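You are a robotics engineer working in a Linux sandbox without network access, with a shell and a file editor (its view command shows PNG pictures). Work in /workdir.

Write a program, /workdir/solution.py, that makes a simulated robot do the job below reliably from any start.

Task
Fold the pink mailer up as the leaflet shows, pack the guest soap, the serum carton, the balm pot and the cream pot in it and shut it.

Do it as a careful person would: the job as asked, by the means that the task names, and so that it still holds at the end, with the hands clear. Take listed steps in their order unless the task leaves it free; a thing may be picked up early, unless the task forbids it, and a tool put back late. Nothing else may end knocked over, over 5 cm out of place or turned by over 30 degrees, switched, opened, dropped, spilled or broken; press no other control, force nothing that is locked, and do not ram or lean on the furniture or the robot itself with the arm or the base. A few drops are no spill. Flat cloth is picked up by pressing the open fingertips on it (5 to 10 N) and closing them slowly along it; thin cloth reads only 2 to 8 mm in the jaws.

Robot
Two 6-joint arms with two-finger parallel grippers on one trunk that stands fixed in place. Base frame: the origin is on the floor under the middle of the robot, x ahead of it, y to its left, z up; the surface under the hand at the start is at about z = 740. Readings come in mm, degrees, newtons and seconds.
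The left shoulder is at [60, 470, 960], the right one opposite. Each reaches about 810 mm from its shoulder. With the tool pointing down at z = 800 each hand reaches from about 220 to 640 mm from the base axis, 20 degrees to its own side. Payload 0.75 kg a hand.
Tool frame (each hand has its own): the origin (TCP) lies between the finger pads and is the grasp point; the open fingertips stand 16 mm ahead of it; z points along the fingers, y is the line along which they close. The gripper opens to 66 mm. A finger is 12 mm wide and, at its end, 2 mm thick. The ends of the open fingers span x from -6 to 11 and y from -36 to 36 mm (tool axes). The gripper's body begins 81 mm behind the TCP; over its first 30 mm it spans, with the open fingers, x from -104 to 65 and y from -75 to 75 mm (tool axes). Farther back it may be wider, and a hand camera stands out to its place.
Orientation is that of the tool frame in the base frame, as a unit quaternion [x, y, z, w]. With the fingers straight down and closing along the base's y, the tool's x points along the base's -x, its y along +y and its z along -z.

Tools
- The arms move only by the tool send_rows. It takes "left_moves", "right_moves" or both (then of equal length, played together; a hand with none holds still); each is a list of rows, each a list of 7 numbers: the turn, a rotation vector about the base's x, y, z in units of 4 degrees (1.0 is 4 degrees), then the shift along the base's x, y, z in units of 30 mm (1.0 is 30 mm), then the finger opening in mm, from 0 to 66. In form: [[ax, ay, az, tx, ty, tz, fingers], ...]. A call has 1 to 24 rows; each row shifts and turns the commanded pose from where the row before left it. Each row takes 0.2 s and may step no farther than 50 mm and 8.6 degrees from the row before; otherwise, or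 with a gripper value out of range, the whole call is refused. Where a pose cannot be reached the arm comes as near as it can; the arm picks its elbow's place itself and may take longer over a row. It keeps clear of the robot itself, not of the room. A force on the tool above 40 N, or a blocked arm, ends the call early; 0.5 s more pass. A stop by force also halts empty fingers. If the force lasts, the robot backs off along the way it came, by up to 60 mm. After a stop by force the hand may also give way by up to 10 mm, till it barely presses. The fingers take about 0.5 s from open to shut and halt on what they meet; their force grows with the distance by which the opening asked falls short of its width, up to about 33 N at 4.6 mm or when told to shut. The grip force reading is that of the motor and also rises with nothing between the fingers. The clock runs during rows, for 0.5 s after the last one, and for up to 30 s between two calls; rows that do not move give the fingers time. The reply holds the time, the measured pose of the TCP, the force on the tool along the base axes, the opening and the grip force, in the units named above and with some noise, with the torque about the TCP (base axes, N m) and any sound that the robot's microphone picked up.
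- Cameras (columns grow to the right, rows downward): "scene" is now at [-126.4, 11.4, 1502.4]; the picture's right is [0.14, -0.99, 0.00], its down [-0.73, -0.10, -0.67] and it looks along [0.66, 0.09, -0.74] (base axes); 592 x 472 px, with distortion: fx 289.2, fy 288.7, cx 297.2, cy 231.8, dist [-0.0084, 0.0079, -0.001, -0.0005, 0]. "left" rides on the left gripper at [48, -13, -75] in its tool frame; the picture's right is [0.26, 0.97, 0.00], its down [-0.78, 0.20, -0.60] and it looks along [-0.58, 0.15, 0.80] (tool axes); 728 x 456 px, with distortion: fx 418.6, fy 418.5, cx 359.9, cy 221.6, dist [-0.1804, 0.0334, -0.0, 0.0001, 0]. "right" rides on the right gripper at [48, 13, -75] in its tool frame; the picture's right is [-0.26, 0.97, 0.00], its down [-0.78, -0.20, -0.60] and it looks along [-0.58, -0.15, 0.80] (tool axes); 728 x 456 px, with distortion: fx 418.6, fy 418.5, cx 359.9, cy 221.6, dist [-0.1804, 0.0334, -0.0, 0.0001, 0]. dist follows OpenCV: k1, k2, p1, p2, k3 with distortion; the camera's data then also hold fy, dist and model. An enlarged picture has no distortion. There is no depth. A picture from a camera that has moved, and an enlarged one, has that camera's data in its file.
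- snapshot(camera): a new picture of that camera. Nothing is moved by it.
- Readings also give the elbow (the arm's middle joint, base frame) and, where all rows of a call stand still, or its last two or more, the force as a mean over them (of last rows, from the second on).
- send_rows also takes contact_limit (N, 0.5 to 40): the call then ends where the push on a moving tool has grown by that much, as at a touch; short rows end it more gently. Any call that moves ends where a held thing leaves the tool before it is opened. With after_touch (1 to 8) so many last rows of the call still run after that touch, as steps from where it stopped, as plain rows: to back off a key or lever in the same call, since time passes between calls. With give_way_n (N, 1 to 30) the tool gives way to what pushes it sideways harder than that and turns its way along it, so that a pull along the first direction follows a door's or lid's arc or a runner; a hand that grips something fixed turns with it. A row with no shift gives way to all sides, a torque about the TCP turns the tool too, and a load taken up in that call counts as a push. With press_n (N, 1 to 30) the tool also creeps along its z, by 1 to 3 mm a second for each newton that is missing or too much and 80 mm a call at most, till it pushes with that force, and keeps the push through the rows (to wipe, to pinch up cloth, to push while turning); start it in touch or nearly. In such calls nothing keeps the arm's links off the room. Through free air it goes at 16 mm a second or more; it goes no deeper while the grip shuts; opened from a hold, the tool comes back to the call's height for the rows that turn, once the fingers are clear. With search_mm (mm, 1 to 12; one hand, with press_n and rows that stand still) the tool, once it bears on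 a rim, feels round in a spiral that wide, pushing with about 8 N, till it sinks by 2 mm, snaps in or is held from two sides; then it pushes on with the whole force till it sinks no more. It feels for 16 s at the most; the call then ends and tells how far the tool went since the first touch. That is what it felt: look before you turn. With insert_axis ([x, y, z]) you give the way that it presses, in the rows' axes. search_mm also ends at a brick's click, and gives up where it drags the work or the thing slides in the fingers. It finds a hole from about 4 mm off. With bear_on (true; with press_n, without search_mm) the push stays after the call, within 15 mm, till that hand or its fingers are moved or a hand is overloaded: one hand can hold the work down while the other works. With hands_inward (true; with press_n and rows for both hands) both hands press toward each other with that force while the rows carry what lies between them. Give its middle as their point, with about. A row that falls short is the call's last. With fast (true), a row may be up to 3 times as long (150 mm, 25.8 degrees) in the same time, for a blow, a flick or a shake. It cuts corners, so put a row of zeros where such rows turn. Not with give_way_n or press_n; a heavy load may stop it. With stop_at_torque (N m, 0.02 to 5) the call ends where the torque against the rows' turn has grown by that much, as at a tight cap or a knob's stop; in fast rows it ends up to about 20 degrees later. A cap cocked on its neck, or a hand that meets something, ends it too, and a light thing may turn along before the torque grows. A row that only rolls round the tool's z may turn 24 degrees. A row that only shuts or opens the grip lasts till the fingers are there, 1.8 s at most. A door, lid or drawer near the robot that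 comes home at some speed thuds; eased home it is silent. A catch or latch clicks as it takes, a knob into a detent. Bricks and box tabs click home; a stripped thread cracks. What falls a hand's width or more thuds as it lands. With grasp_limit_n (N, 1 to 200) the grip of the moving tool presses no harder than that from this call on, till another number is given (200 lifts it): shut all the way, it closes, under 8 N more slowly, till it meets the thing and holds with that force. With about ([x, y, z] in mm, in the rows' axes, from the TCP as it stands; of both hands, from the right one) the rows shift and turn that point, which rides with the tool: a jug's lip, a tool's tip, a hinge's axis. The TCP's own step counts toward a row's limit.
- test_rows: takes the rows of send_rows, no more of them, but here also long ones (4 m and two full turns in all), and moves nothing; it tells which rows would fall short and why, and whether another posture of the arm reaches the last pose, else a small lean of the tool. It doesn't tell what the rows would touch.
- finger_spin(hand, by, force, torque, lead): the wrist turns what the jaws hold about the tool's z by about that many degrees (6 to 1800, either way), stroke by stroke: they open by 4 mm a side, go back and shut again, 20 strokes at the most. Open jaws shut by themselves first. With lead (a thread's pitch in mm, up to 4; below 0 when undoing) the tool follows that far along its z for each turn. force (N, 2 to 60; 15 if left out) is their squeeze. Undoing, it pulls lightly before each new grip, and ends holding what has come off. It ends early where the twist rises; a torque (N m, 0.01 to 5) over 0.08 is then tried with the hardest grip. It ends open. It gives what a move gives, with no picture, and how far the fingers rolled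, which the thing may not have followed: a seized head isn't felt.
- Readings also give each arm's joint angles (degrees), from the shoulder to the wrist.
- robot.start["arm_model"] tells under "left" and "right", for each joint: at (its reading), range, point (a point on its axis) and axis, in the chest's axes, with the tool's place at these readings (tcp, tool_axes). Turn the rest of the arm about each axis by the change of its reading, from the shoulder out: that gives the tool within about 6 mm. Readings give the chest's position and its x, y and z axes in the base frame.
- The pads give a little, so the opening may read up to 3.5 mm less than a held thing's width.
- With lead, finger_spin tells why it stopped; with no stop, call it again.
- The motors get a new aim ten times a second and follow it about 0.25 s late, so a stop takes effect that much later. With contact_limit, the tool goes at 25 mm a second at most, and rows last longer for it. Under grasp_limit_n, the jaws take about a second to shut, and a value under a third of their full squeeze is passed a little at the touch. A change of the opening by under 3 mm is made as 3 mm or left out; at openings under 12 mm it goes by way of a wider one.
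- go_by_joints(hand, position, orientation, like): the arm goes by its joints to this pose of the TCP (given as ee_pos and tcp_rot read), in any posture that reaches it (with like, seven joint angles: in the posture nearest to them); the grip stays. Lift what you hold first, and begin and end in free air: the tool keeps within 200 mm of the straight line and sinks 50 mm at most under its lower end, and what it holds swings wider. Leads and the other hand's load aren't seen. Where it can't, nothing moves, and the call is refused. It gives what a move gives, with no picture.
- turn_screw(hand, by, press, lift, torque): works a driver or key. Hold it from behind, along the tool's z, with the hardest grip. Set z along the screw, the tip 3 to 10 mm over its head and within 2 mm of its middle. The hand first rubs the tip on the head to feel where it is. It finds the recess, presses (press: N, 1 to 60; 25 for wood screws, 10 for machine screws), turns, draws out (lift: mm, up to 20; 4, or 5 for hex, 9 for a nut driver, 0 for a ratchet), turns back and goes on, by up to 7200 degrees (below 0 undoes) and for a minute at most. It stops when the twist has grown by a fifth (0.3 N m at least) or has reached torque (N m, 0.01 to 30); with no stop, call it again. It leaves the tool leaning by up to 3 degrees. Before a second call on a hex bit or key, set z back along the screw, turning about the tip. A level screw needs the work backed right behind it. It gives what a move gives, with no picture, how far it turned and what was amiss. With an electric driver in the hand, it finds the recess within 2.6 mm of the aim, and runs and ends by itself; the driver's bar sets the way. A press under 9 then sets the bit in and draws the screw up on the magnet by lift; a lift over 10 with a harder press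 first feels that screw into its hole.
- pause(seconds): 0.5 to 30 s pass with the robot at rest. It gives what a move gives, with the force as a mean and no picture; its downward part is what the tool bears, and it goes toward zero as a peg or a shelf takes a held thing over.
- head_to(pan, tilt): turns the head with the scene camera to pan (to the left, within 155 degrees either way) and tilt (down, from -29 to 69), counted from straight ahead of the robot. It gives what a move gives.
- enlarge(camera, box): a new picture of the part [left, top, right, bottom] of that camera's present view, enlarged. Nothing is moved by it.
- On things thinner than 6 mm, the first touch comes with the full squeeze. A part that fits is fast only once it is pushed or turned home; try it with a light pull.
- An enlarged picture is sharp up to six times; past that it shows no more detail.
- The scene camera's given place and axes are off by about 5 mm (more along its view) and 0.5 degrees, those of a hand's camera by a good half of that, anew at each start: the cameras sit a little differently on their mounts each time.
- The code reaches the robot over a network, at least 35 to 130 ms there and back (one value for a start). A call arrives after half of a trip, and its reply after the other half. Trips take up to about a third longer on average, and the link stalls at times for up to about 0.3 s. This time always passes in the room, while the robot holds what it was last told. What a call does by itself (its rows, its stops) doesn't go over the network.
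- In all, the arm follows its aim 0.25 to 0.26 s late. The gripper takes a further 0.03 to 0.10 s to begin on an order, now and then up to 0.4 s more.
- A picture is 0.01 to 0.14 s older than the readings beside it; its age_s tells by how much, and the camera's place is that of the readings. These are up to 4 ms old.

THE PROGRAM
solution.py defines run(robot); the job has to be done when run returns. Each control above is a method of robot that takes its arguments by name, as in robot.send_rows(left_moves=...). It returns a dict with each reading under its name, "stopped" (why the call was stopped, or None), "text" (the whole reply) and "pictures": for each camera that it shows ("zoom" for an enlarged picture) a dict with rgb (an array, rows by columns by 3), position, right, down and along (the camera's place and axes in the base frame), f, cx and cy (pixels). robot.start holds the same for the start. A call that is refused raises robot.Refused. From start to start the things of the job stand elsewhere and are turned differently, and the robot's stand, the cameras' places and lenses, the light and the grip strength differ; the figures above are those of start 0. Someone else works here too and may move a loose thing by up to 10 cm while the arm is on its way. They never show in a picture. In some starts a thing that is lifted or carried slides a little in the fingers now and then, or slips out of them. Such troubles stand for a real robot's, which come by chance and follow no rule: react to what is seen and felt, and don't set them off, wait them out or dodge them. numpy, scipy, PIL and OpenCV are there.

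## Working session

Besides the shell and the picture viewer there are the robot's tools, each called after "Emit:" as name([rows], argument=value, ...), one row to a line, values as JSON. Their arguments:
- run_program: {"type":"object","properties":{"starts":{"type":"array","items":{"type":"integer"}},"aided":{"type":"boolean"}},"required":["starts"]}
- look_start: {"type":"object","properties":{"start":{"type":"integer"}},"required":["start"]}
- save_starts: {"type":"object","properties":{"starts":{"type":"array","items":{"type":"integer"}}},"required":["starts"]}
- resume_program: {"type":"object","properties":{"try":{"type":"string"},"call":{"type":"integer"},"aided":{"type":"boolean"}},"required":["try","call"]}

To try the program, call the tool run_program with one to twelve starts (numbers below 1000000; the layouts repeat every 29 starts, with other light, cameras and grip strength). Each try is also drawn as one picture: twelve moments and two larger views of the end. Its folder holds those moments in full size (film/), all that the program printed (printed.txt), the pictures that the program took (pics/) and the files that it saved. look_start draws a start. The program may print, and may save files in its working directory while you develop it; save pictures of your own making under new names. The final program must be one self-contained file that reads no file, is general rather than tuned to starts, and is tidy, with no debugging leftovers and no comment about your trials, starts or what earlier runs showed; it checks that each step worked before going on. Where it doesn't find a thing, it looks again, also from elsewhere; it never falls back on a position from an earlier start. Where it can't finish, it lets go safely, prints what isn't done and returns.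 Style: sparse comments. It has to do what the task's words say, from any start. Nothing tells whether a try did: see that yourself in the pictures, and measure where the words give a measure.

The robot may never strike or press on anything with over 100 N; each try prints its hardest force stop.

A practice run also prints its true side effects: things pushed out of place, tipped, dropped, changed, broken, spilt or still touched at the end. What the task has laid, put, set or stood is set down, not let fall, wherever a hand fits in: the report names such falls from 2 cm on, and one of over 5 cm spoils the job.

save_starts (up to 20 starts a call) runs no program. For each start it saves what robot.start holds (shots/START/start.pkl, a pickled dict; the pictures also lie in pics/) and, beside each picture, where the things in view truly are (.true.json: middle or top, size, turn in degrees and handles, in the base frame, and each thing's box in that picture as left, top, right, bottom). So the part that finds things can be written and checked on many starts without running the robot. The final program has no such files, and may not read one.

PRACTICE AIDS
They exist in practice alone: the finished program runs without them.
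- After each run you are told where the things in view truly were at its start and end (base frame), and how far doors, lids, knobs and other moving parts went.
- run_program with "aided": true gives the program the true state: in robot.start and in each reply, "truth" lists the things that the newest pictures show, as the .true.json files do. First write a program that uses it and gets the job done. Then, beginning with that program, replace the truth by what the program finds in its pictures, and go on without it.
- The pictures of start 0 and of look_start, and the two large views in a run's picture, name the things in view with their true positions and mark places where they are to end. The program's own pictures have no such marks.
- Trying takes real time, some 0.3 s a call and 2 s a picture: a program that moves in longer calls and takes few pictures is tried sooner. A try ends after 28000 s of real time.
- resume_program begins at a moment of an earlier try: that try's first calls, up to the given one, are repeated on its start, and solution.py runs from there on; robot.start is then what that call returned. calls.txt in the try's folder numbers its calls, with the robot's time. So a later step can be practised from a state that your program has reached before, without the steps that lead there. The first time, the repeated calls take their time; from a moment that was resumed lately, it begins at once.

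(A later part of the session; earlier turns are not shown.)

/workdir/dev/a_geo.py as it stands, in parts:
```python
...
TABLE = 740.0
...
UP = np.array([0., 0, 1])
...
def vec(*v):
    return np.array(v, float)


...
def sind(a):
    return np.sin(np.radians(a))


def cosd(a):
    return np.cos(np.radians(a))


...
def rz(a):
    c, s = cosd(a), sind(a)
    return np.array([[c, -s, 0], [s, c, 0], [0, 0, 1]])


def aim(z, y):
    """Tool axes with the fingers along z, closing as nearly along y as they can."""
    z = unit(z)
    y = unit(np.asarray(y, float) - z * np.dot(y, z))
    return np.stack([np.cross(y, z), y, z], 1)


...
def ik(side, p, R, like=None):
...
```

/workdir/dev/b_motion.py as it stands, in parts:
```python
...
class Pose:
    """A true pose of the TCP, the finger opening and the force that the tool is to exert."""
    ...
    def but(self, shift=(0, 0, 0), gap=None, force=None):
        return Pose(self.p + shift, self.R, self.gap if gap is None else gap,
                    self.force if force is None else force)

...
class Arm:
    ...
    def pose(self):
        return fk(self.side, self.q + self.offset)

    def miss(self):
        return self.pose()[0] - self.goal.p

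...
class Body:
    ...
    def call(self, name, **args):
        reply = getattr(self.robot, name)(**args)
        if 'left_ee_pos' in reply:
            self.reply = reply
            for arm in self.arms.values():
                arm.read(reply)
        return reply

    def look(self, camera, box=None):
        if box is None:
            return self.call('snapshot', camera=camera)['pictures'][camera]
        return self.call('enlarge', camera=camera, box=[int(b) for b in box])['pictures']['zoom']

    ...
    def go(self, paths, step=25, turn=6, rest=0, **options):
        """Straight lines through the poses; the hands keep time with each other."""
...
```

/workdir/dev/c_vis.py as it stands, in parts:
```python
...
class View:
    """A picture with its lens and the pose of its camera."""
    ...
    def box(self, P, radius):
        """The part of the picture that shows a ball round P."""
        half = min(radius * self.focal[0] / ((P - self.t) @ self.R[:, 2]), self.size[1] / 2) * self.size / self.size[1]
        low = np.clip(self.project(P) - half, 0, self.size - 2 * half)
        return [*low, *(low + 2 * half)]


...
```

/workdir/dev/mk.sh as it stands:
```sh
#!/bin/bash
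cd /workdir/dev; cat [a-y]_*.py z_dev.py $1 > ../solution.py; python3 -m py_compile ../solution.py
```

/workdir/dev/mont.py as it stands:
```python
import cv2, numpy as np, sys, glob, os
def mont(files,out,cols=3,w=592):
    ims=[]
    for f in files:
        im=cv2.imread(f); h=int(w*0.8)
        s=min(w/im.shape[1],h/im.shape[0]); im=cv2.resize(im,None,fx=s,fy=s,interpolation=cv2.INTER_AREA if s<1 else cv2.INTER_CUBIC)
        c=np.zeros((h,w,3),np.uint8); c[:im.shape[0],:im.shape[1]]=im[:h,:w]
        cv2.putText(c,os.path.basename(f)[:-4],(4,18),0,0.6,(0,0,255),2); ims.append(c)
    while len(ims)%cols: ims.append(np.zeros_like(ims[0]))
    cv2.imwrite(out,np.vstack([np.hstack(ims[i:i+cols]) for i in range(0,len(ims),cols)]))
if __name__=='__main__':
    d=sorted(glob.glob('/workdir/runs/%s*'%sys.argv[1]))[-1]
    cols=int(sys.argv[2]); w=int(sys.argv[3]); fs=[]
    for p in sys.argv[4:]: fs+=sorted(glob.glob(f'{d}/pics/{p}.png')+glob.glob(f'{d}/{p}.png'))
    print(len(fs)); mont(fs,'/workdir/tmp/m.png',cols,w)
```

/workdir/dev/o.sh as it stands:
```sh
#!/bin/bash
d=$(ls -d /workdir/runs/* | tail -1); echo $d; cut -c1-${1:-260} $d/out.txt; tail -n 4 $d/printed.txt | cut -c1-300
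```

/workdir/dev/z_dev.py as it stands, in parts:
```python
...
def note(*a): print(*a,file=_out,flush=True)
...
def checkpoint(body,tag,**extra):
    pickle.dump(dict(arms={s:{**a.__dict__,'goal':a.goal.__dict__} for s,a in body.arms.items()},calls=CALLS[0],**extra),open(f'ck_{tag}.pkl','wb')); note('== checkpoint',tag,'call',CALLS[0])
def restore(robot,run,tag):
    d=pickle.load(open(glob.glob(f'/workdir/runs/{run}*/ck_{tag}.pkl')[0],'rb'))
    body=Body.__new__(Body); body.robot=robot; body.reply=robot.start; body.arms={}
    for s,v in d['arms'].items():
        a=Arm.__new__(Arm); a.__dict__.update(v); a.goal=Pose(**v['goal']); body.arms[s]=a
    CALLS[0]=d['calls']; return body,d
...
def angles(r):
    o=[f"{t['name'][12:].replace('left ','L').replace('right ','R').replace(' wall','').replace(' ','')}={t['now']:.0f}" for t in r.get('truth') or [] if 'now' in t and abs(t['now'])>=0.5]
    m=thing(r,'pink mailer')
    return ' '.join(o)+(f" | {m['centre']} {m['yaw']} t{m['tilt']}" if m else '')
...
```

```bash
cd /workdir && dev/o.sh; python3 dev/mont.py 014 4 400 'v/*'
```

```text
/workdir/runs/014_start18
45 ready  | [366.0, -96.0, 741.0] -98.0 t0 l: miss[-0.3 -0.3  2.3] F[ 3.  2. 12.] g0 r: miss[ 0.9  0.6 -0.2] F[-1.  1. -1.] g50
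47 down  | [366.0, -96.0, 741.0] -98.0 t0 l: miss[-0.4 -0.3  2.3] F[ 3.  1. 11.] g0 r: miss[ 1.   0.3 -0.1] F[ 0. -1.  9.] g50
== checkpoint down call 47
49 push  | [367.0, -95.0, 741.0] -97.0 t0 l: miss[-1.8 -0.3  2.1] F[-1. -1. 14.] g0 r: miss[-3.8  0.2  2.9] F[ 6. -1.  0.] g51
51 arc 9  | [367.0, -95.0, 741.0] -97.0 t0 l: miss[-1.8 -0.3  2.1] F[ 1. -1. 13.] g0 r: miss[-8.3 -2.4 -0.9] F[ 1. -1. -2.] g50
53 arc 25  | [367.0, -95.0, 741.0] -97.0 t0 l: miss[-1.8 -0.3  2.1] F[ 0.  1. 13.] g0 r: miss[-7.6 -3.7 -2.1] F[ 1.  1. -2.] g50
55 arc 45  | [367.0, -95.0, 741.0] -97.0 t0 l: miss[-1.8 -0.3  2.1] F[ 1.  1. 14.] g0 r: miss[-5.6 -5.7 -4.6] F[-0.  0. -1.] g50
57 fold 60  | [367.0, -95.0, 741.0] -97.0 t0 l: miss[-1.8 -0.3  2.1] F[ 1. -0. 12.] g0 r: miss[ 0.7  0.4 -1.5] F[ 1. -2.  0.] g50
59 back 60  | [367.0, -95.0, 741.0] -97.0 t0 l: miss[-1.7 -0.3  2.1] F[ 0. -0. 13.] g0 r: miss[ 0.2  0.6 -0.6] F[-0.  0.  1.] g50
62 fold 90  | [367.0, -95.0, 741.0] -97.0 t0 l: miss[-1.7 -0.3  2.1] F[-0. -0. 14.] g0 r: miss[ 1.   0.2 -1.4] F[ 2. -2.  1.] g50
64 back 90  | [367.0, -95.0, 741.0] -97.0 t0 l: miss[-1.7 -0.3  2.1] F[-0.  0. 13.] g0 r: miss[ 1.   2.8 -2. ] F[-0.  1.  0.] g50
67 fold 120  | [367.0, -95.0, 741.0] -97.0 t0 l: miss[-1.7 -0.3  2.1] F[ 0.  1. 14.] g0 r: miss[-0.9 -0.3 -1.3] F[ 2. -1. -0.] g50
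69 back 120  | [367.0, -95.0, 741.0] -97.0 t0 l: miss[-1.7 -0.3  2.1] F[ 1.  1. 13.] g0 r: miss[ 0.4  1.2 -1.7] F[ 0. -0.  1.] g50
72 fold 150  | [367.0, -95.0, 741.0] -97.0 t0 l: miss[-1.7 -0.3  2.1] F[ 1. -0. 13.] g0 r: miss[-0.4  2.  -1.7] F[ 1. -2. -0.] g50
74 back 150  | [367.0, -95.0, 741.0] -97.0 t0 l: miss[-1.7 -0.3  2.1] F[ 0.  1. 13.] g0 r: miss[ 0.4  1.2 -0.8] F[-3.  1. -1.] g50
77 off  | [367.0, -95.0, 741.0] -97.0 t0 l: miss[-1.7 -0.3  2.1] F[-0. -1. 13.] g0 r: miss[-0.6  1.1 -1.3] F[ 1. -0. -1.] g50
79 later  | [367.0, -95.0, 741.0] -97.0 t0 l: miss[-1.7 -0.2  2.1] F[ 2.  1. 13.] g0 r: miss[-1.3  1.8  0. ] F[ 1. -1. -0.] g50
16
```

View /workdir/tmp/m.png

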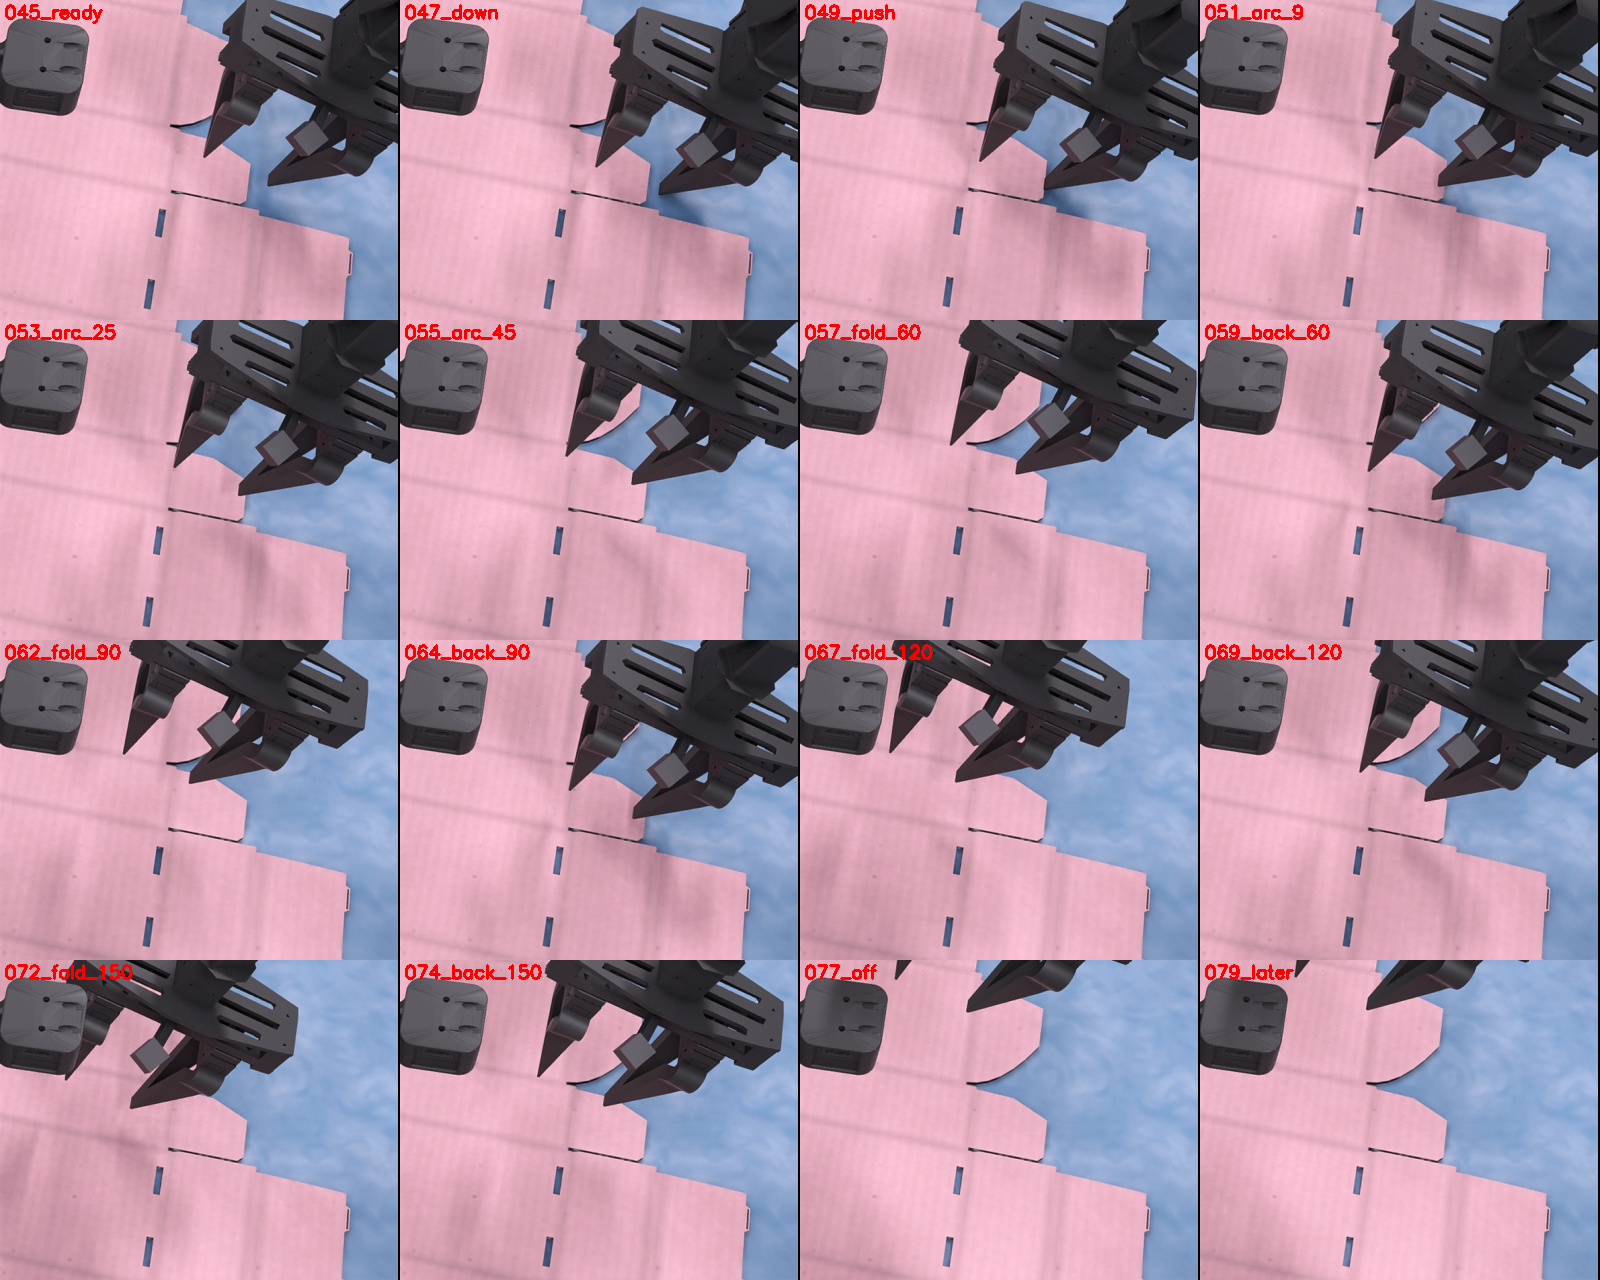

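```bash
cd /workdir/dev && cat >> z_dev.py <<'E'
def hpeek(body,place,side,tag,P=None,radius=25):
    a=body.arms[side]; M=rz(place[2]); O=vec(place[0],place[1],TABLE)
    if P is None: r=body.call('snapshot',camera=side); im=r['pictures'][side]['rgb']
    else:
        if not hasattr(a,'lens'): a.lens=View(body.look(side)); a.lens.rel=((a.lens.t-a.read_pose[0])@a.read_pose[1],a.read_pose[1].T@a.lens.R)
        a.lens.t,a.lens.R=a.lens.rel
        r=body.call('enlarge',camera=side,box=[int(v) for v in a.lens.box(vec(*P),radius)]); im=r['pictures']['zoom']['rgb']
    p,R=a.pose()
    note(CALLS[0],tag,angles(r),f"P{((p+R@vec(*(P if P is not None else (0,0,16.5)))-O)@M).round(1)} miss{(a.miss()@M).round(1)} F{(a.felt@M).round(0)} g{a.gap:.1f}")
    os.makedirs('v',exist_ok=True); cv2.imwrite(f'v/{CALLS[0]:03d}_{tag.replace(" ","_")}.png',im[:,:,::-1].copy())
    return r
E
cat > e8.py <<'E'
def run(robot):
    body,d=restore(robot,'014','down'); place=d['place']
    M=rz(place[2]); O=vec(place[0],place[1],TABLE)
    def at(p,R,gap=0,force=(0,0,0),f=0):
        return Pose(O+M@(vec(*p)-R@vec(0,f*(gap/2+.5),16.5)),M@R,gap,M@vec(*force))
    R=aim([-sind(18),0,-cosd(18)],[-1,0,0]); f=-1
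    if abs(ik('right',at([150,80,60],R).p,M@R)[5])>110: R=R@rz(180); f=1
    G=50
    P=lambda t: hpeek(body,place,'right',t,(0,f*25.5,16.5),16)
    P('down')
    for x,z in [(147,0),(144,0),(142,0),(140,0),(138,0),(136,0),(135,1),(135,2),(135,3),(135,4),(135,5),(135,6),(135,7),(135,8),(135,10)]:
        body.go({'right':at([x,80,z],R,G,(0,0,-3),f=f)},step=3); P(f'{x} {z}')
E
./mk.sh e8.py
```

```text
(no output)
```

Emit:
resume_program(try="014_start18", call=47, aided=true)

```text
start 18: the program ran to its end; ended at 103 s after 32 calls; force stops 0; side effects: gift box is still touched; gift box right back ear is still touched; picture: runs/015_start18/film.png
truly, at the start (base frame, mm): pink mailer middle [367.0, -97.0, 741.0], turned -98.0 degrees; guest soap middle [462.0, 315.0, 758.0], turned 133.0 degrees; pink mailer inside top [371.0, -97.0, 743.0], turned -98.0 degrees; serum carton middle [331.0, 322.0, 759.0], turned 124.0 degrees; balm pot middle [402.0, 386.0, 757.0], turned 139.0 degrees; cream pot middle [389.0, 253.0, 759.0], turned 117.0 degrees; sample board middle [396.0, 320.0, 744.0], turned 129.0 degrees; pink mailer left front ear middle [298.0, 28.0, 741.0], turned to -0.0 degrees (shut 90.0, open 0.0); mailer leaflet middle [650.0, 275.0, 873.0], turned -90.0 degrees; pink mailer front wall middle [282.0, -86.0, 741.0], turned to 0.0 degrees (shut 90.0, open 0.0); pink mailer left outer wall middle [383.0, 25.0, 741.0], turned to -0.0 degrees (shut 90.0, open 0.0); pink mailer left wall top middle [387.0, 57.0, 741.0], turned to 0.0 degrees (shut 90.0, open 0.0); pink mailer left inner wall middle [391.0, 88.0, 741.0], turned to 0.0 degrees (shut 90.0, open 0.0); pink mailer left back ear middle [465.0, 6.0, 741.0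], turned to 0.0 degrees (shut 90.0, open 0.0); pink mailer right front ear middle [268.0, -200.0, 741.0], turned to -0.0 degrees (shut 90.0, open 0.0); pink mailer back wall middle [452.0, -108.0, 741.0], turned to -0.0 degrees (shut 90.0, open 0.0)
truly, at the end (base frame, mm): pink mailer middle [366.0, -95.0, 741.0], turned -98.0 degrees; guest soap middle [462.0, 315.0, 758.0], turned 133.0 degrees; pink mailer inside top [370.0, -96.0, 743.0], turned -98.0 degrees; serum carton middle [331.0, 322.0, 759.0], turned 124.0 degrees; balm pot middle [402.0, 386.0, 757.0], turned 139.0 degrees; cream pot middle [389.0, 253.0, 759.0], turned 117.0 degrees; pink mailer right back ear middle [435.0, -220.0, 743.0], turned to 4.1 degrees (shut 90.0, open 0.0); pink mailer left outer wall middle [382.0, 26.0, 742.0], turned to 0.0 degrees (shut 90.0, open 0.0); pink mailer back wall middle [451.0, -106.0, 742.0], turned to 0.0 degrees (shut 90.0, open 0.0); pink mailer right outer wall middle [350.0, -217.0, 742.0], turned to 0.0 degrees (shut 90.0, open 0.0); pink mailer right wall top middle [346.0, -249.0, 742.0], turned to -0.0 degrees (shut 90.0, open 0.0); pink mailer right lid wing middle [522.0, -220.0, 742.0], turned to 0.0 degrees (shut 90.0, open 0.0); pink mailer left back ear middle [465.0, 8.0, 742.0], turned to 0.0 degrees (shut 90.0, open 0.0); pink mailer right inner wall middle [342.0, -280.0, 742.0], turned to -0.0 degrees (shut 90.0, open 0.0); pink mailer left wall top middle [386.0, 58.0, 742.0], turned to -0.0 degrees (shut 90.0, open 0.0); pink mailer front wall middle [282.0, -84.0, 742.0], turned to 0.0 degrees (shut 90.0, open 0.0)
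truly, parts that move: pink mailer left front ear turns from 90 (shut) to 0 (open) degrees: -0 at the start, -0 to -0 on the way, 0 at the end; pink mailer front wall turns from 90 (shut) to 0 (open) degrees: 0 at the start, 0 to 0 on the way, 0 at the end; pink mailer left outer wall turns from 90 (shut) to 0 (open) degrees: -0 at the start, -0 to -0 on the way, 0 at the end; pink mailer left wall top turns from 90 (shut) to 0 (open) degrees: 0 at the start, 0 to 0 on the way, -0 at the end; pink mailer left inner wall turns from 90 (shut) to 0 (open) degrees: 0 at the start, 0 to 0 on the way, -0 at the end; pink mailer left back ear turns from 90 (shut) to 0 (open) degrees: 0 at the start, 0 to 0 on the way, 0 at the end; pink mailer right front ear turns from 90 (shut) to 0 (open) degrees: -0 at the start, -0 to -0 on the way, -0 at the end; pink mailer back wall turns from 90 (shut) to 0 (open) degrees: -0 at the start, -0 to -0 on the way, 0 at the end
```

```bash
cd /workdir && dev/o.sh; python3 dev/mont.py 015 4 400 'v/*'
```

```text
/workdir/runs/015_start18
49 down  | [366.0, -96.0, 741.0] -98.0 t0 P[151.   80.4  -0.1] miss[ 1.   0.3 -0.1] F[ 0. -1.  9.] g49.9
51 147 0  | [366.0, -96.0, 741.0] -98.0 t0 P[150.8  80.4   0.6] miss[3.7 0.5 0.5] F[ 4. -4.  9.] g50.2
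53 144 0  | [366.0, -96.0, 741.0] -98.0 t0 P[150.7  80.4   0.5] miss[6.5 0.6 0.4] F[ 8. -5. 11.] g50.3
55 142 0  | [366.0, -96.0, 741.0] -98.0 t0 P[150.6  80.3   0.3] miss[8.4 0.6 0.2] F[ 8. -6. 13.] g50.4
57 140 0  | [366.0, -96.0, 741.0] -98.0 t0 P[150.5  80.4   0.3] miss[10.3  0.8  0.1] F[ 9. -8. 14.] g50.8
59 138 0  | [366.0, -96.0, 741.0] -98.0 t0 P[148.3  81.7   0.5] miss[10.   2.2  0.3] F[ 8. -6. 13.] g50.6
61 136 0  | [366.0, -96.0, 741.0] -98.0 t0 P[147.1  82.3   0.3] miss[10.8  2.8  0.1] F[ 9. -6. 14.] g50.8
63 135 1  | [366.0, -95.0, 741.0] -98.0 t0 P[141.1  82.3   1.1] miss[6.  2.5 0. ] F[ 4. -3. -0.] g50.5
65 135 2  | [366.0, -95.0, 741.0] -98.0 t0 P[141.1  82.3   1.3] miss[ 6.   2.5 -0.8] F[ 3. -0. -1.] g50.3
67 135 3  | [366.0, -95.0, 741.0] -98.0 t0 P[141.2  82.3   1.3] miss[ 6.1  2.5 -1.8] F[ 1.  1. -1.] g50.3
69 135 4  | [366.0, -95.0, 741.0] -98.0 t0 P[141.3  82.    1.3] miss[ 6.1  2.2 -2.8] F[ 2.  1. -1.] g50.3
71 135 5  | [366.0, -95.0, 741.0] -98.0 t0 P[141.3  81.    1. ] miss[ 6.1  1.3 -4.2] F[ 1.  0. -1.] g50.3
73 135 6  | [366.0, -95.0, 741.0] -98.0 t0 P[141.4  80.5   0.9] miss[ 6.2  0.8 -5.3] F[ 1.  1. -0.] g50.2
75 135 7 Rbackear=1 | [366.0, -95.0, 741.0] -98.0 t0 P[141.1  80.2   1.7] miss[ 5.9  0.5 -5.5] F[ 2.  1. -2.] g50.2
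77 135 8 Rbackear=1 | [366.0, -95.0, 741.0] -98.0 t0 P[141.1  80.2   2.2] miss[ 5.9  0.5 -6. ] F[ 1.  1. -2.] g50.2
79 135 10 Rbackear=4 | [366.0, -95.0, 741.0] -98.0 t0 P[141.3  80.2   4.6] miss[ 6.1  0.6 -5.6] F[ 0.  1. -2.] g50.2
16
```

View /workdir/tmp/m.png

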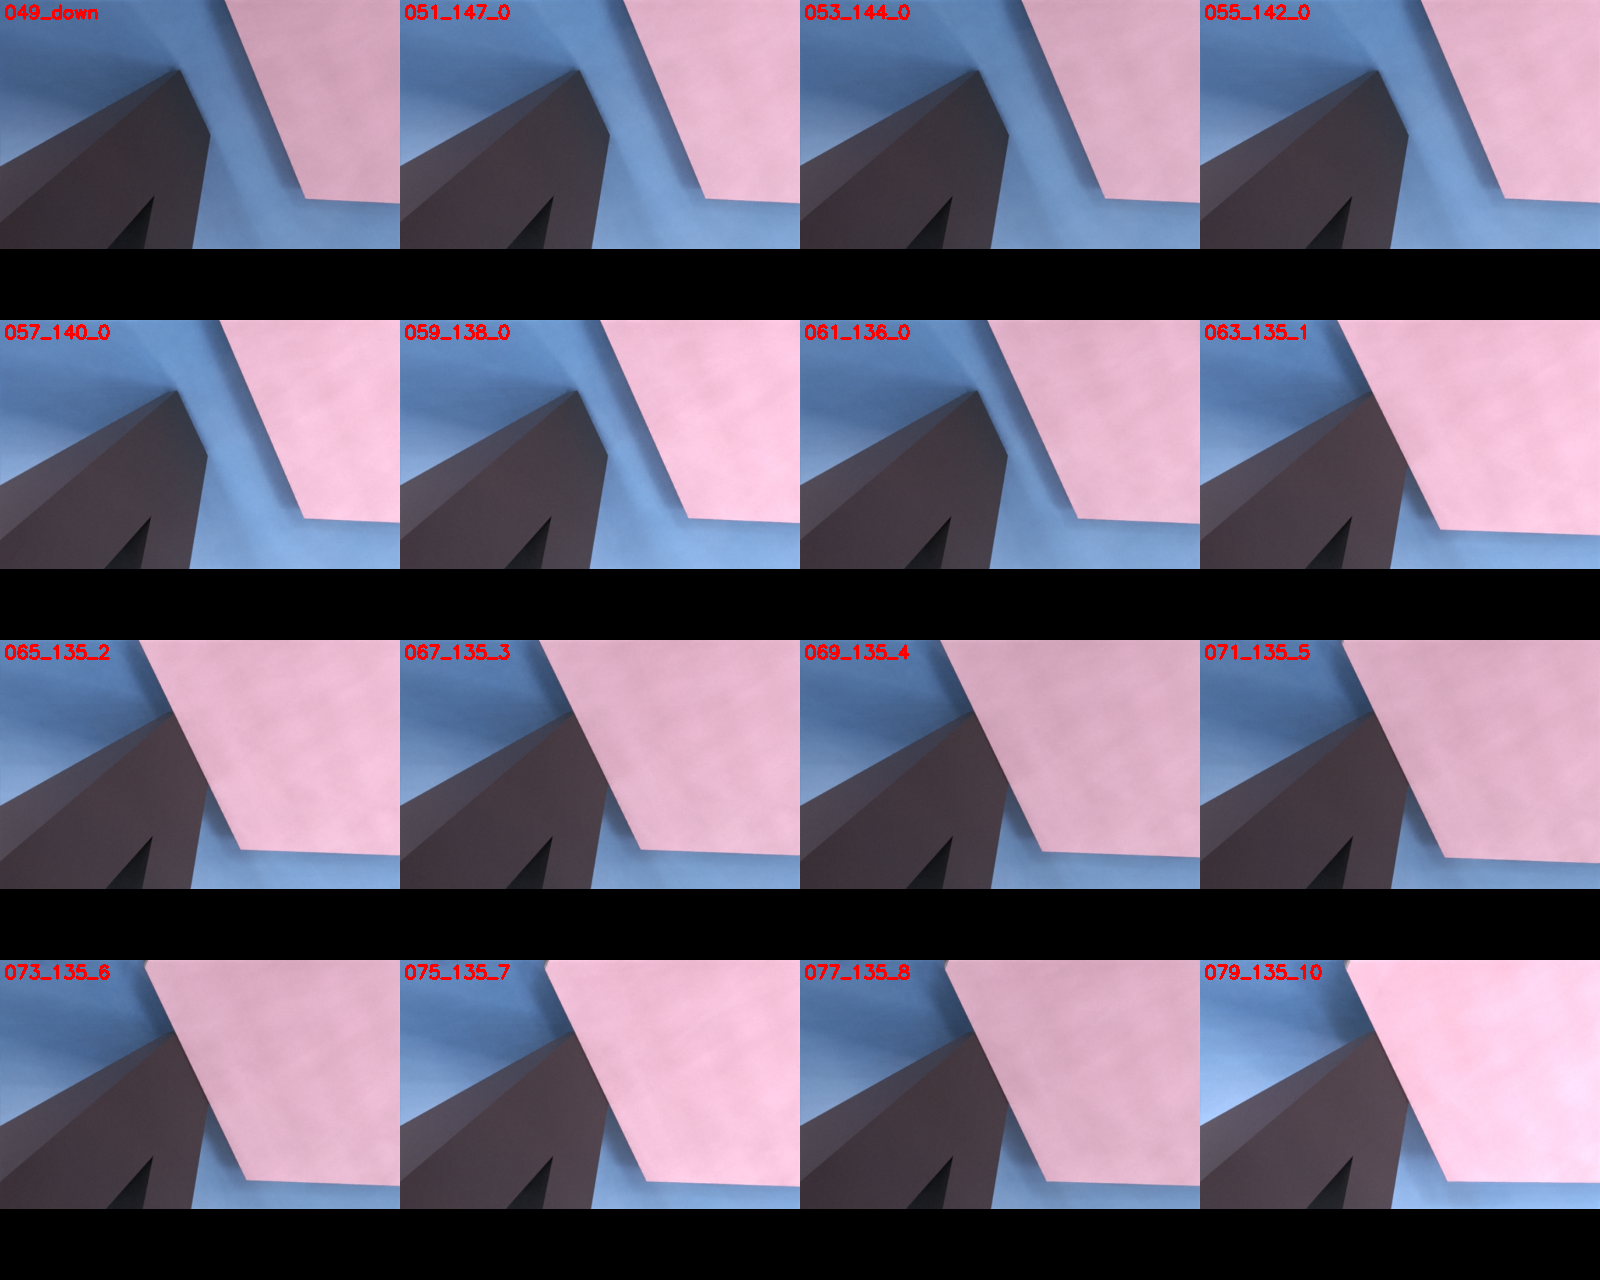

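```bash
cd /workdir/dev && cat > e8.py <<'E'
def run(robot):
    body,d=restore(robot,'014','down'); place=d['place']
    M=rz(place[2]); O=vec(place[0],place[1],TABLE)
    def at(p,R,gap=0,force=(0,0,0),f=0):
        return Pose(O+M@(vec(*p)-R@vec(0,f*(gap/2+.5),16.5)),M@R,gap,M@vec(*force))
    R=aim([-sind(18),0,-cosd(18)],[-1,0,0]); f=-1
    if abs(ik('right',at([150,80,60],R).p,M@R)[5])>110: R=R@rz(180); f=1
    G=50
    P=lambda t: hpeek(body,place,'right',t,(0,0,16.5),60)
    for x,z in [(147,0),(144,0),(142,0),(140,0),(138,0),(136,0),(135,1),(135,2),(135,3),(135,4),(135,5),(135,6),(135,7),(135,8),(135,10)]:
        body.go({'right':at([x,80,z],R,G,(0,0,-3),f=f)},step=3)
    def arc(a,r=45): return at(vec(89,80,1)+r*vec(cosd(a),0,sind(a)),R,G,(0,0,-1),f=f)
    for A in (15,25,35,45,55,65):
        body.go({'right':[arc(A-5),arc(A)]},step=3); P(f'arc {A}')
    for A in (65,90,120,150):
        body.go({'right':[arc(a,42) for a in (A-15,A) if a>60]},step=5); P(f'fold {A}')
        body.go({'right':[arc(a,42) for a in range(A-15,max(A-76,14),-15)]},step=8); P(f'back {A}')
        body.go({'right':[arc(a,42) for a in range(max(A-75,15),A+1,15)]},step=8)
    body.go({'right':[arc(a,42) for a in range(135,59,-15)]},step=8)
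    body.go({'right':body.arms['right'].goal.but(UP*40)}); P('off'); body.call('pause',seconds=20); P('later')
E
./mk.sh e8.py
```

```text
(no output)
```

Emit:
resume_program(try="014_start18", call=47, aided=true)

```text
start 18: the program ran to its end; ended at 163 s after 53 calls; force stops 0; side effects: gift box is still touched; picture: runs/016_start18/film.png
truly, at the start (base frame, mm): pink mailer middle [367.0, -97.0, 741.0], turned -98.0 degrees; guest soap middle [462.0, 315.0, 758.0], turned 133.0 degrees; pink mailer inside top [371.0, -97.0, 743.0], turned -98.0 degrees; serum carton middle [331.0, 322.0, 759.0], turned 124.0 degrees; balm pot middle [402.0, 386.0, 757.0], turned 139.0 degrees; cream pot middle [389.0, 253.0, 759.0], turned 117.0 degrees; sample board middle [396.0, 320.0, 744.0], turned 129.0 degrees; pink mailer left front ear middle [298.0, 28.0, 741.0], turned to -0.0 degrees (shut 90.0, open 0.0); mailer leaflet middle [650.0, 275.0, 873.0], turned -90.0 degrees; pink mailer front wall middle [282.0, -86.0, 741.0], turned to 0.0 degrees (shut 90.0, open 0.0); pink mailer left outer wall middle [383.0, 25.0, 741.0], turned to -0.0 degrees (shut 90.0, open 0.0); pink mailer left wall top middle [387.0, 57.0, 741.0], turned to 0.0 degrees (shut 90.0, open 0.0); pink mailer left inner wall middle [391.0, 88.0, 741.0], turned to 0.0 degrees (shut 90.0, open 0.0); pink mailer left back ear middle [465.0, 6.0, 741.0], turned to 0.0 degrees (shut 90.0, open 0.0); pink mailer right front ear middle [268.0, -200.0, 741.0], turned to -0.0 degrees (shut 90.0, open 0.0); pink mailer back wall middle [452.0, -108.0, 741.0], turned to -0.0 degrees (shut 90.0, open 0.0)
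truly, at the end (base frame, mm): pink mailer middle [366.0, -95.0, 741.0], turned -98.0 degrees; guest soap middle [462.0, 315.0, 758.0], turned 133.0 degrees; pink mailer inside top [370.0, -96.0, 743.0], turned -98.0 degrees; serum carton middle [331.0, 322.0, 759.0], turned 124.0 degrees; balm pot middle [402.0, 386.0, 757.0], turned 139.0 degrees; cream pot middle [389.0, 253.0, 759.0], turned 117.0 degrees; pink mailer left outer wall middle [382.0, 26.0, 742.0], turned to 0.0 degrees (shut 90.0, open 0.0); pink mailer back wall middle [451.0, -106.0, 741.0], turned to 0.0 degrees (shut 90.0, open 0.0); pink mailer left back ear middle [465.0, 8.0, 742.0], turned to 0.0 degrees (shut 90.0, open 0.0); pink mailer right back ear middle [435.0, -220.0, 742.0], turned to 1.2 degrees (shut 90.0, open 0.0); pink mailer left wall top middle [386.0, 58.0, 742.0], turned to -0.0 degrees (shut 90.0, open 0.0); pink mailer front wall middle [282.0, -84.0, 742.0], turned to 0.0 degrees (shut 90.0, open 0.0); pink mailer left front ear middle [298.0, 30.0, 742.0], turned to 0.0 degrees (shut 90.0, open 0.0); pink mailer right lid wing middle [522.0, -220.0, 742.0], turned to 0.0 degrees (shut 90.0, open 0.0); pink mailer right outer wall middle [350.0, -217.0, 741.0], turned to -0.0 degrees (shut 90.0, open 0.0); pink mailer right wall top middle [346.0, -249.0, 741.0], turned to -0.0 degrees (shut 90.0, open 0.0)
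truly, parts that move: pink mailer left front ear turns from 90 (shut) to 0 (open) degrees: -0 at the start, -0 to -0 on the way, 0 at the end; pink mailer front wall turns from 90 (shut) to 0 (open) degrees: 0 at the start, 0 to 0 on the way, 0 at the end; pink mailer left outer wall turns from 90 (shut) to 0 (open) degrees: -0 at the start, -0 to -0 on the way, 0 at the end; pink mailer left wall top turns from 90 (shut) to 0 (open) degrees: 0 at the start, 0 to 0 on the way, -0 at the end; pink mailer left inner wall turns from 90 (shut) to 0 (open) degrees: 0 at the start, 0 to 0 on the way, 0 at the end; pink mailer left back ear turns from 90 (shut) to 0 (open) degrees: 0 at the start, 0 to 0 on the way, 0 at the end; pink mailer right front ear turns from 90 (shut) to 0 (open) degrees: -0 at the start, -0 to -0 on the way, -0 at the end; pink mailer back wall turns from 90 (shut) to 0 (open) degrees: -0 at the start, -0 to -0 on the way, 0 at the end
```

```bash
cd /workdir && dev/o.sh; python3 dev/mont.py 016 4 360 'v/*'
```

```text
/workdir/runs/016_start18
65 arc 15 Rbackear=1 | [366.0, -95.0, 741.0] -98.0 t0 P[109.2  78.7  18.7] miss[ 0.9 -1.2 -1.8] F[ 0.  0. -1.] g50.0
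67 arc 25 Rbackear=1 | [366.0, -95.0, 741.0] -98.0 t0 P[107.4  79.3  24.6] miss[ 1.8 -0.7 -3.3] F[ 0. -0. -1.] g50.0
69 arc 35 Rbackear=1 | [366.0, -95.0, 741.0] -98.0 t0 P[103.3  79.2  31.9] miss[ 1.6 -0.8 -2.8] F[ 1. -0. -3.] g50.0
71 arc 45 Rbackear=1 | [366.0, -95.0, 741.0] -98.0 t0 P[97.6 79.4 37.3] miss[ 1.  -0.6 -3.3] F[-1.  0. -1.] g50.0
73 arc 55 Rbackear=1 | [366.0, -95.0, 741.0] -98.0 t0 P[90.2 80.5 42.9] miss[-0.4  0.5 -2.8] F[-0.  0. -1.] g50.0
75 arc 65 Rbackear=1 | [366.0, -95.0, 741.0] -98.0 t0 P[84.9 81.1 46.7] miss[ 1.1  1.1 -2.9] F[ 1. -2.  0.] g50.0
77 fold 65 Rbackear=1 | [366.0, -95.0, 741.0] -98.0 t0 P[83.1 80.9 43.7] miss[ 0.5  0.9 -3.2] F[ 1. -2.  2.] g50.0
79 back 65 Rbackear=1 | [366.0, -95.0, 741.0] -98.0 t0 P[106.6  79.6  21.2] miss[ 2.3 -0.4 -2. ] F[1. 0. 1.] g50.0
82 fold 90 Rbackear=1 | [366.0, -95.0, 741.0] -98.0 t0 P[65.5 80.3 48.3] miss[ 0.8  0.3 -2.6] F[ 2. -2.  0.] g50.0
84 back 90 Rbackear=1 | [366.0, -95.0, 741.0] -98.0 t0 P[105.6  80.9  17.9] miss[ 0.2  1.  -1.8] F[-0. -0.  0.] g50.0
87 fold 120 Rbackear=1 | [366.0, -95.0, 741.0] -98.0 t0 P[44.9 79.9 42.8] miss[ 1.1 -0.1 -2.4] F[ 1. -2.  1.] g50.0
89 back 120 Rbackear=1 | [366.0, -95.0, 741.0] -98.0 t0 P[96.4 80.8 36.6] miss[ 1.9  0.9 -1.9] F[-0.  0.  1.] g50.0
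92 fold 150 Rbackear=1 | [366.0, -95.0, 741.0] -98.0 t0 P[30.5 80.6 26.6] miss[ 2.   0.7 -3.2] F[ 2. -1.  1.] g50.0
94 back 150 Rbackear=1 | [366.0, -95.0, 741.0] -98.0 t0 P[77.9 80.6 46.4] miss[ 2.2  0.6 -3. ] F[-1.  1. -0.] g50.0
98 off Rbackear=1 | [366.0, -95.0, 741.0] -98.0 t0 P[88.5 83.2 83.2] miss[ 2.7  3.2 -2. ] F[ 0. -1. -1.] g50.0
100 later Rbackear=1 | [366.0, -95.0, 741.0] -98.0 t0 P[88.7 83.  83.2] miss[ 2.9  3.1 -2. ] F[-0.  0. -1.] g50.0
16
```

View /workdir/tmp/m.png

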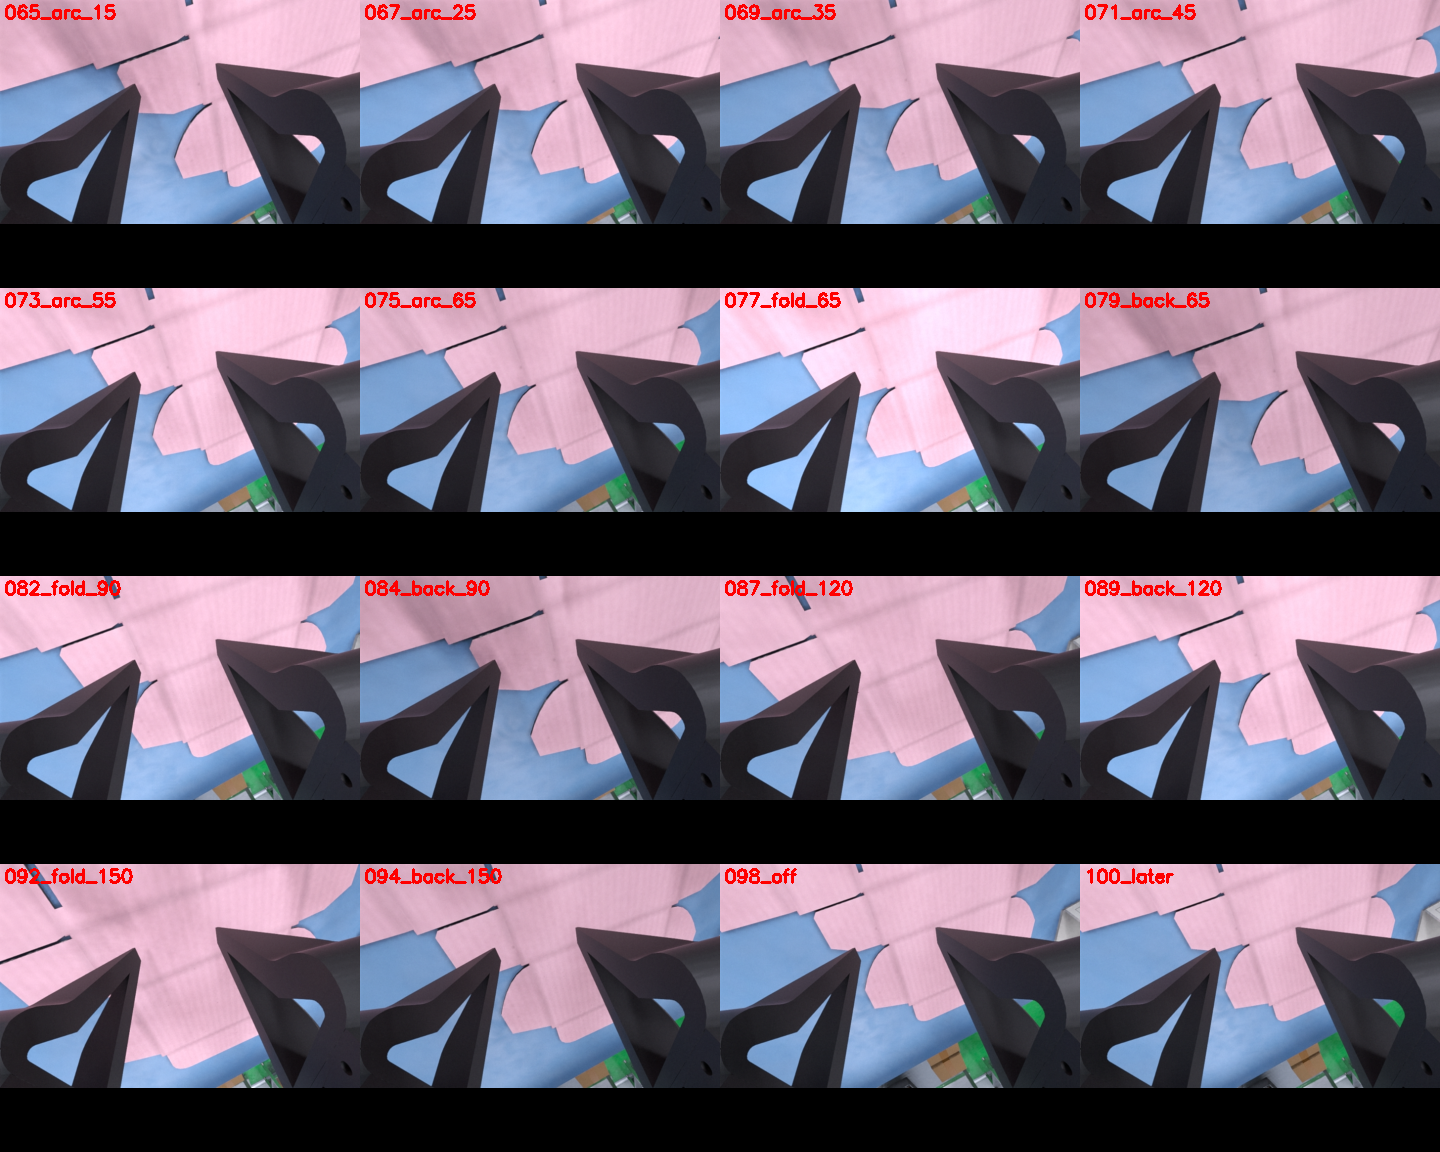

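```bash
cd /workdir/dev && cat > e8.py <<'E'
def run(robot):
    body,d=restore(robot,'014','down'); place=d['place']
    M=rz(place[2]); O=vec(place[0],place[1],TABLE)
    def at(p,R,gap=0,force=(0,0,0),f=0):
        return Pose(O+M@(vec(*p)-R@vec(0,f*(gap/2+.5),16.5)),M@R,gap,M@vec(*force))
    R=aim([-sind(18),0,-cosd(18)],[-1,0,0]); f=-1
    if abs(ik('right',at([150,80,60],R).p,M@R)[5])>110: R=R@rz(180); f=1
    G=50
    P=lambda t: hpeek(body,place,'right',t,(0,f*25.5,16.5),16)
    for x,z in [(147,0),(144,0),(142,0),(140,0),(138,0),(136,0),(135,1),(134,2),(133,3),(133,4),(133,5),(133,6),(133,7)]:
        body.go({'right':at([x,80,z],R,G,(0,0,-3),f=f)},step=3)
    P('start')
    def arc(a,r=43): return at(vec(89,80,6)+r*vec(cosd(a),0,sind(a)),R,G,(0,0,-3),f=f)
    for A in (3,6,9,12,15,18,22,26,30,35,40,45,50,55,60):
        body.go({'right':[arc(A)]},step=1.5); P(f'arc {A}')
    checkpoint(body,'up',place=place)
E
./mk.sh e8.py
```

```text
(no output)
```

Emit:
resume_program(try="014_start18", call=47, aided=true)

```text
start 18: the program crashed; ended at 119 s after 45 calls; force stops 0; side effects: gift box is still touched; picture: runs/017_start18/film.png
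truly, at the start (base frame, mm): pink mailer middle [367.0, -97.0, 741.0], turned -98.0 degrees; guest soap middle [462.0, 315.0, 758.0], turned 133.0 degrees; pink mailer inside top [371.0, -97.0, 743.0], turned -98.0 degrees; serum carton middle [331.0, 322.0, 759.0], turned 124.0 degrees; balm pot middle [402.0, 386.0, 757.0], turned 139.0 degrees; cream pot middle [389.0, 253.0, 759.0], turned 117.0 degrees; sample board middle [396.0, 320.0, 744.0], turned 129.0 degrees; pink mailer left front ear middle [298.0, 28.0, 741.0], turned to -0.0 degrees (shut 90.0, open 0.0); mailer leaflet middle [650.0, 275.0, 873.0], turned -90.0 degrees; pink mailer front wall middle [282.0, -86.0, 741.0], turned to 0.0 degrees (shut 90.0, open 0.0); pink mailer left outer wall middle [383.0, 25.0, 741.0], turned to -0.0 degrees (shut 90.0, open 0.0); pink mailer left wall top middle [387.0, 57.0, 741.0], turned to 0.0 degrees (shut 90.0, open 0.0); pink mailer left inner wall middle [391.0, 88.0, 741.0], turned to 0.0 degrees (shut 90.0, open 0.0); pink mailer left back ear middle [465.0, 6.0, 741.0], turned to 0.0 degrees (shut 90.0, open 0.0); pink mailer right front ear middle [268.0, -200.0, 741.0], turned to -0.0 degrees (shut 90.0, open 0.0); pink mailer back wall middle [452.0, -108.0, 741.0], turned to -0.0 degrees (shut 90.0, open 0.0)
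truly, at the end (base frame, mm): pink mailer middle [366.0, -95.0, 741.0], turned -97.0 degrees; guest soap middle [462.0, 315.0, 758.0], turned 133.0 degrees; pink mailer inside top [370.0, -96.0, 743.0], turned -97.0 degrees; serum carton middle [331.0, 322.0, 759.0], turned 124.0 degrees; balm pot middle [402.0, 386.0, 757.0], turned 139.0 degrees; cream pot middle [389.0, 253.0, 759.0], turned 117.0 degrees; pink mailer right back ear middle [435.0, -220.0, 742.0], turned to 0.1 degrees (shut 90.0, open 0.0); pink mailer left outer wall middle [382.0, 26.0, 742.0], turned to 0.0 degrees (shut 90.0, open 0.0); pink mailer back wall middle [451.0, -106.0, 742.0], turned to 0.0 degrees (shut 90.0, open 0.0); pink mailer left back ear middle [465.0, 8.0, 742.0], turned to 0.0 degrees (shut 90.0, open 0.0); pink mailer right outer wall middle [350.0, -217.0, 742.0], turned to 0.0 degrees (shut 90.0, open 0.0); pink mailer right lid wing middle [522.0, -220.0, 742.0], turned to 0.0 degrees (shut 90.0, open 0.0); pink mailer left wall top middle [386.0, 58.0, 742.0], turned to -0.0 degrees (shut 90.0, open 0.0); pink mailer right wall top middle [346.0, -249.0, 742.0], turned to -0.0 degrees (shut 90.0, open 0.0); pink mailer front wall middle [282.0, -84.0, 742.0], turned to 0.0 degrees (shut 90.0, open 0.0); pink mailer left front ear middle [298.0, 30.0, 742.0], turned to 0.0 degrees (shut 90.0, open 0.0)
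truly, parts that move: pink mailer left front ear turns from 90 (shut) to 0 (open) degrees: -0 at the start, -0 to -0 on the way, 0 at the end; pink mailer front wall turns from 90 (shut) to 0 (open) degrees: 0 at the start, 0 to 0 on the way, 0 at the end; pink mailer left outer wall turns from 90 (shut) to 0 (open) degrees: -0 at the start, -0 to -0 on the way, 0 at the end; pink mailer left wall top turns from 90 (shut) to 0 (open) degrees: 0 at the start, 0 to 0 on the way, -0 at the end; pink mailer left inner wall turns from 90 (shut) to 0 (open) degrees: 0 at the start, 0 to 0 on the way, 0 at the end; pink mailer left back ear turns from 90 (shut) to 0 (open) degrees: 0 at the start, 0 to 0 on the way, 0 at the end; pink mailer right front ear turns from 90 (shut) to 0 (open) degrees: -0 at the start, -0 to -0 on the way, -0 at the end; pink mailer back wall turns from 90 (shut) to 0 (open) degrees: -0 at the start, -0 to -0 on the way, 0 at the end
Traceback (most recent call last):
  File "solution.py", line 560, in run
    checkpoint(body,'up',place=place)
    ~~~~~~~~~~^^^^^^^^^^^^^^^^^^^^^^^
  File "solution.py", line 507, in checkpoint
    pickle.dump(dict(arms={s:{**a.__dict__,'goal':a.goal.__dict__} for s,a in body.arms.items()},calls=CALLS[0],**extra),open(f'ck_{tag}.pkl','wb')); note('== checkpoint',tag,'call',CALLS[0])
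    ~~~~~~~~~~~^^^^^^^^^^^^^^^^^^^^^^^^^^^^^^^^^^^^^^^^^^^^^^^^^^^^^^^^^^^^^^^^^^^^^^^^^^^^^^^^^^^^^^^^^^^^^^^^^^^^^^^^^^^^^^^^^^^^^^^^^^^^^^^^^^^^^
_pickle.PicklingError: Can't pickle <class '<run_path>.View'>: import of module '<run_path>' failed
```

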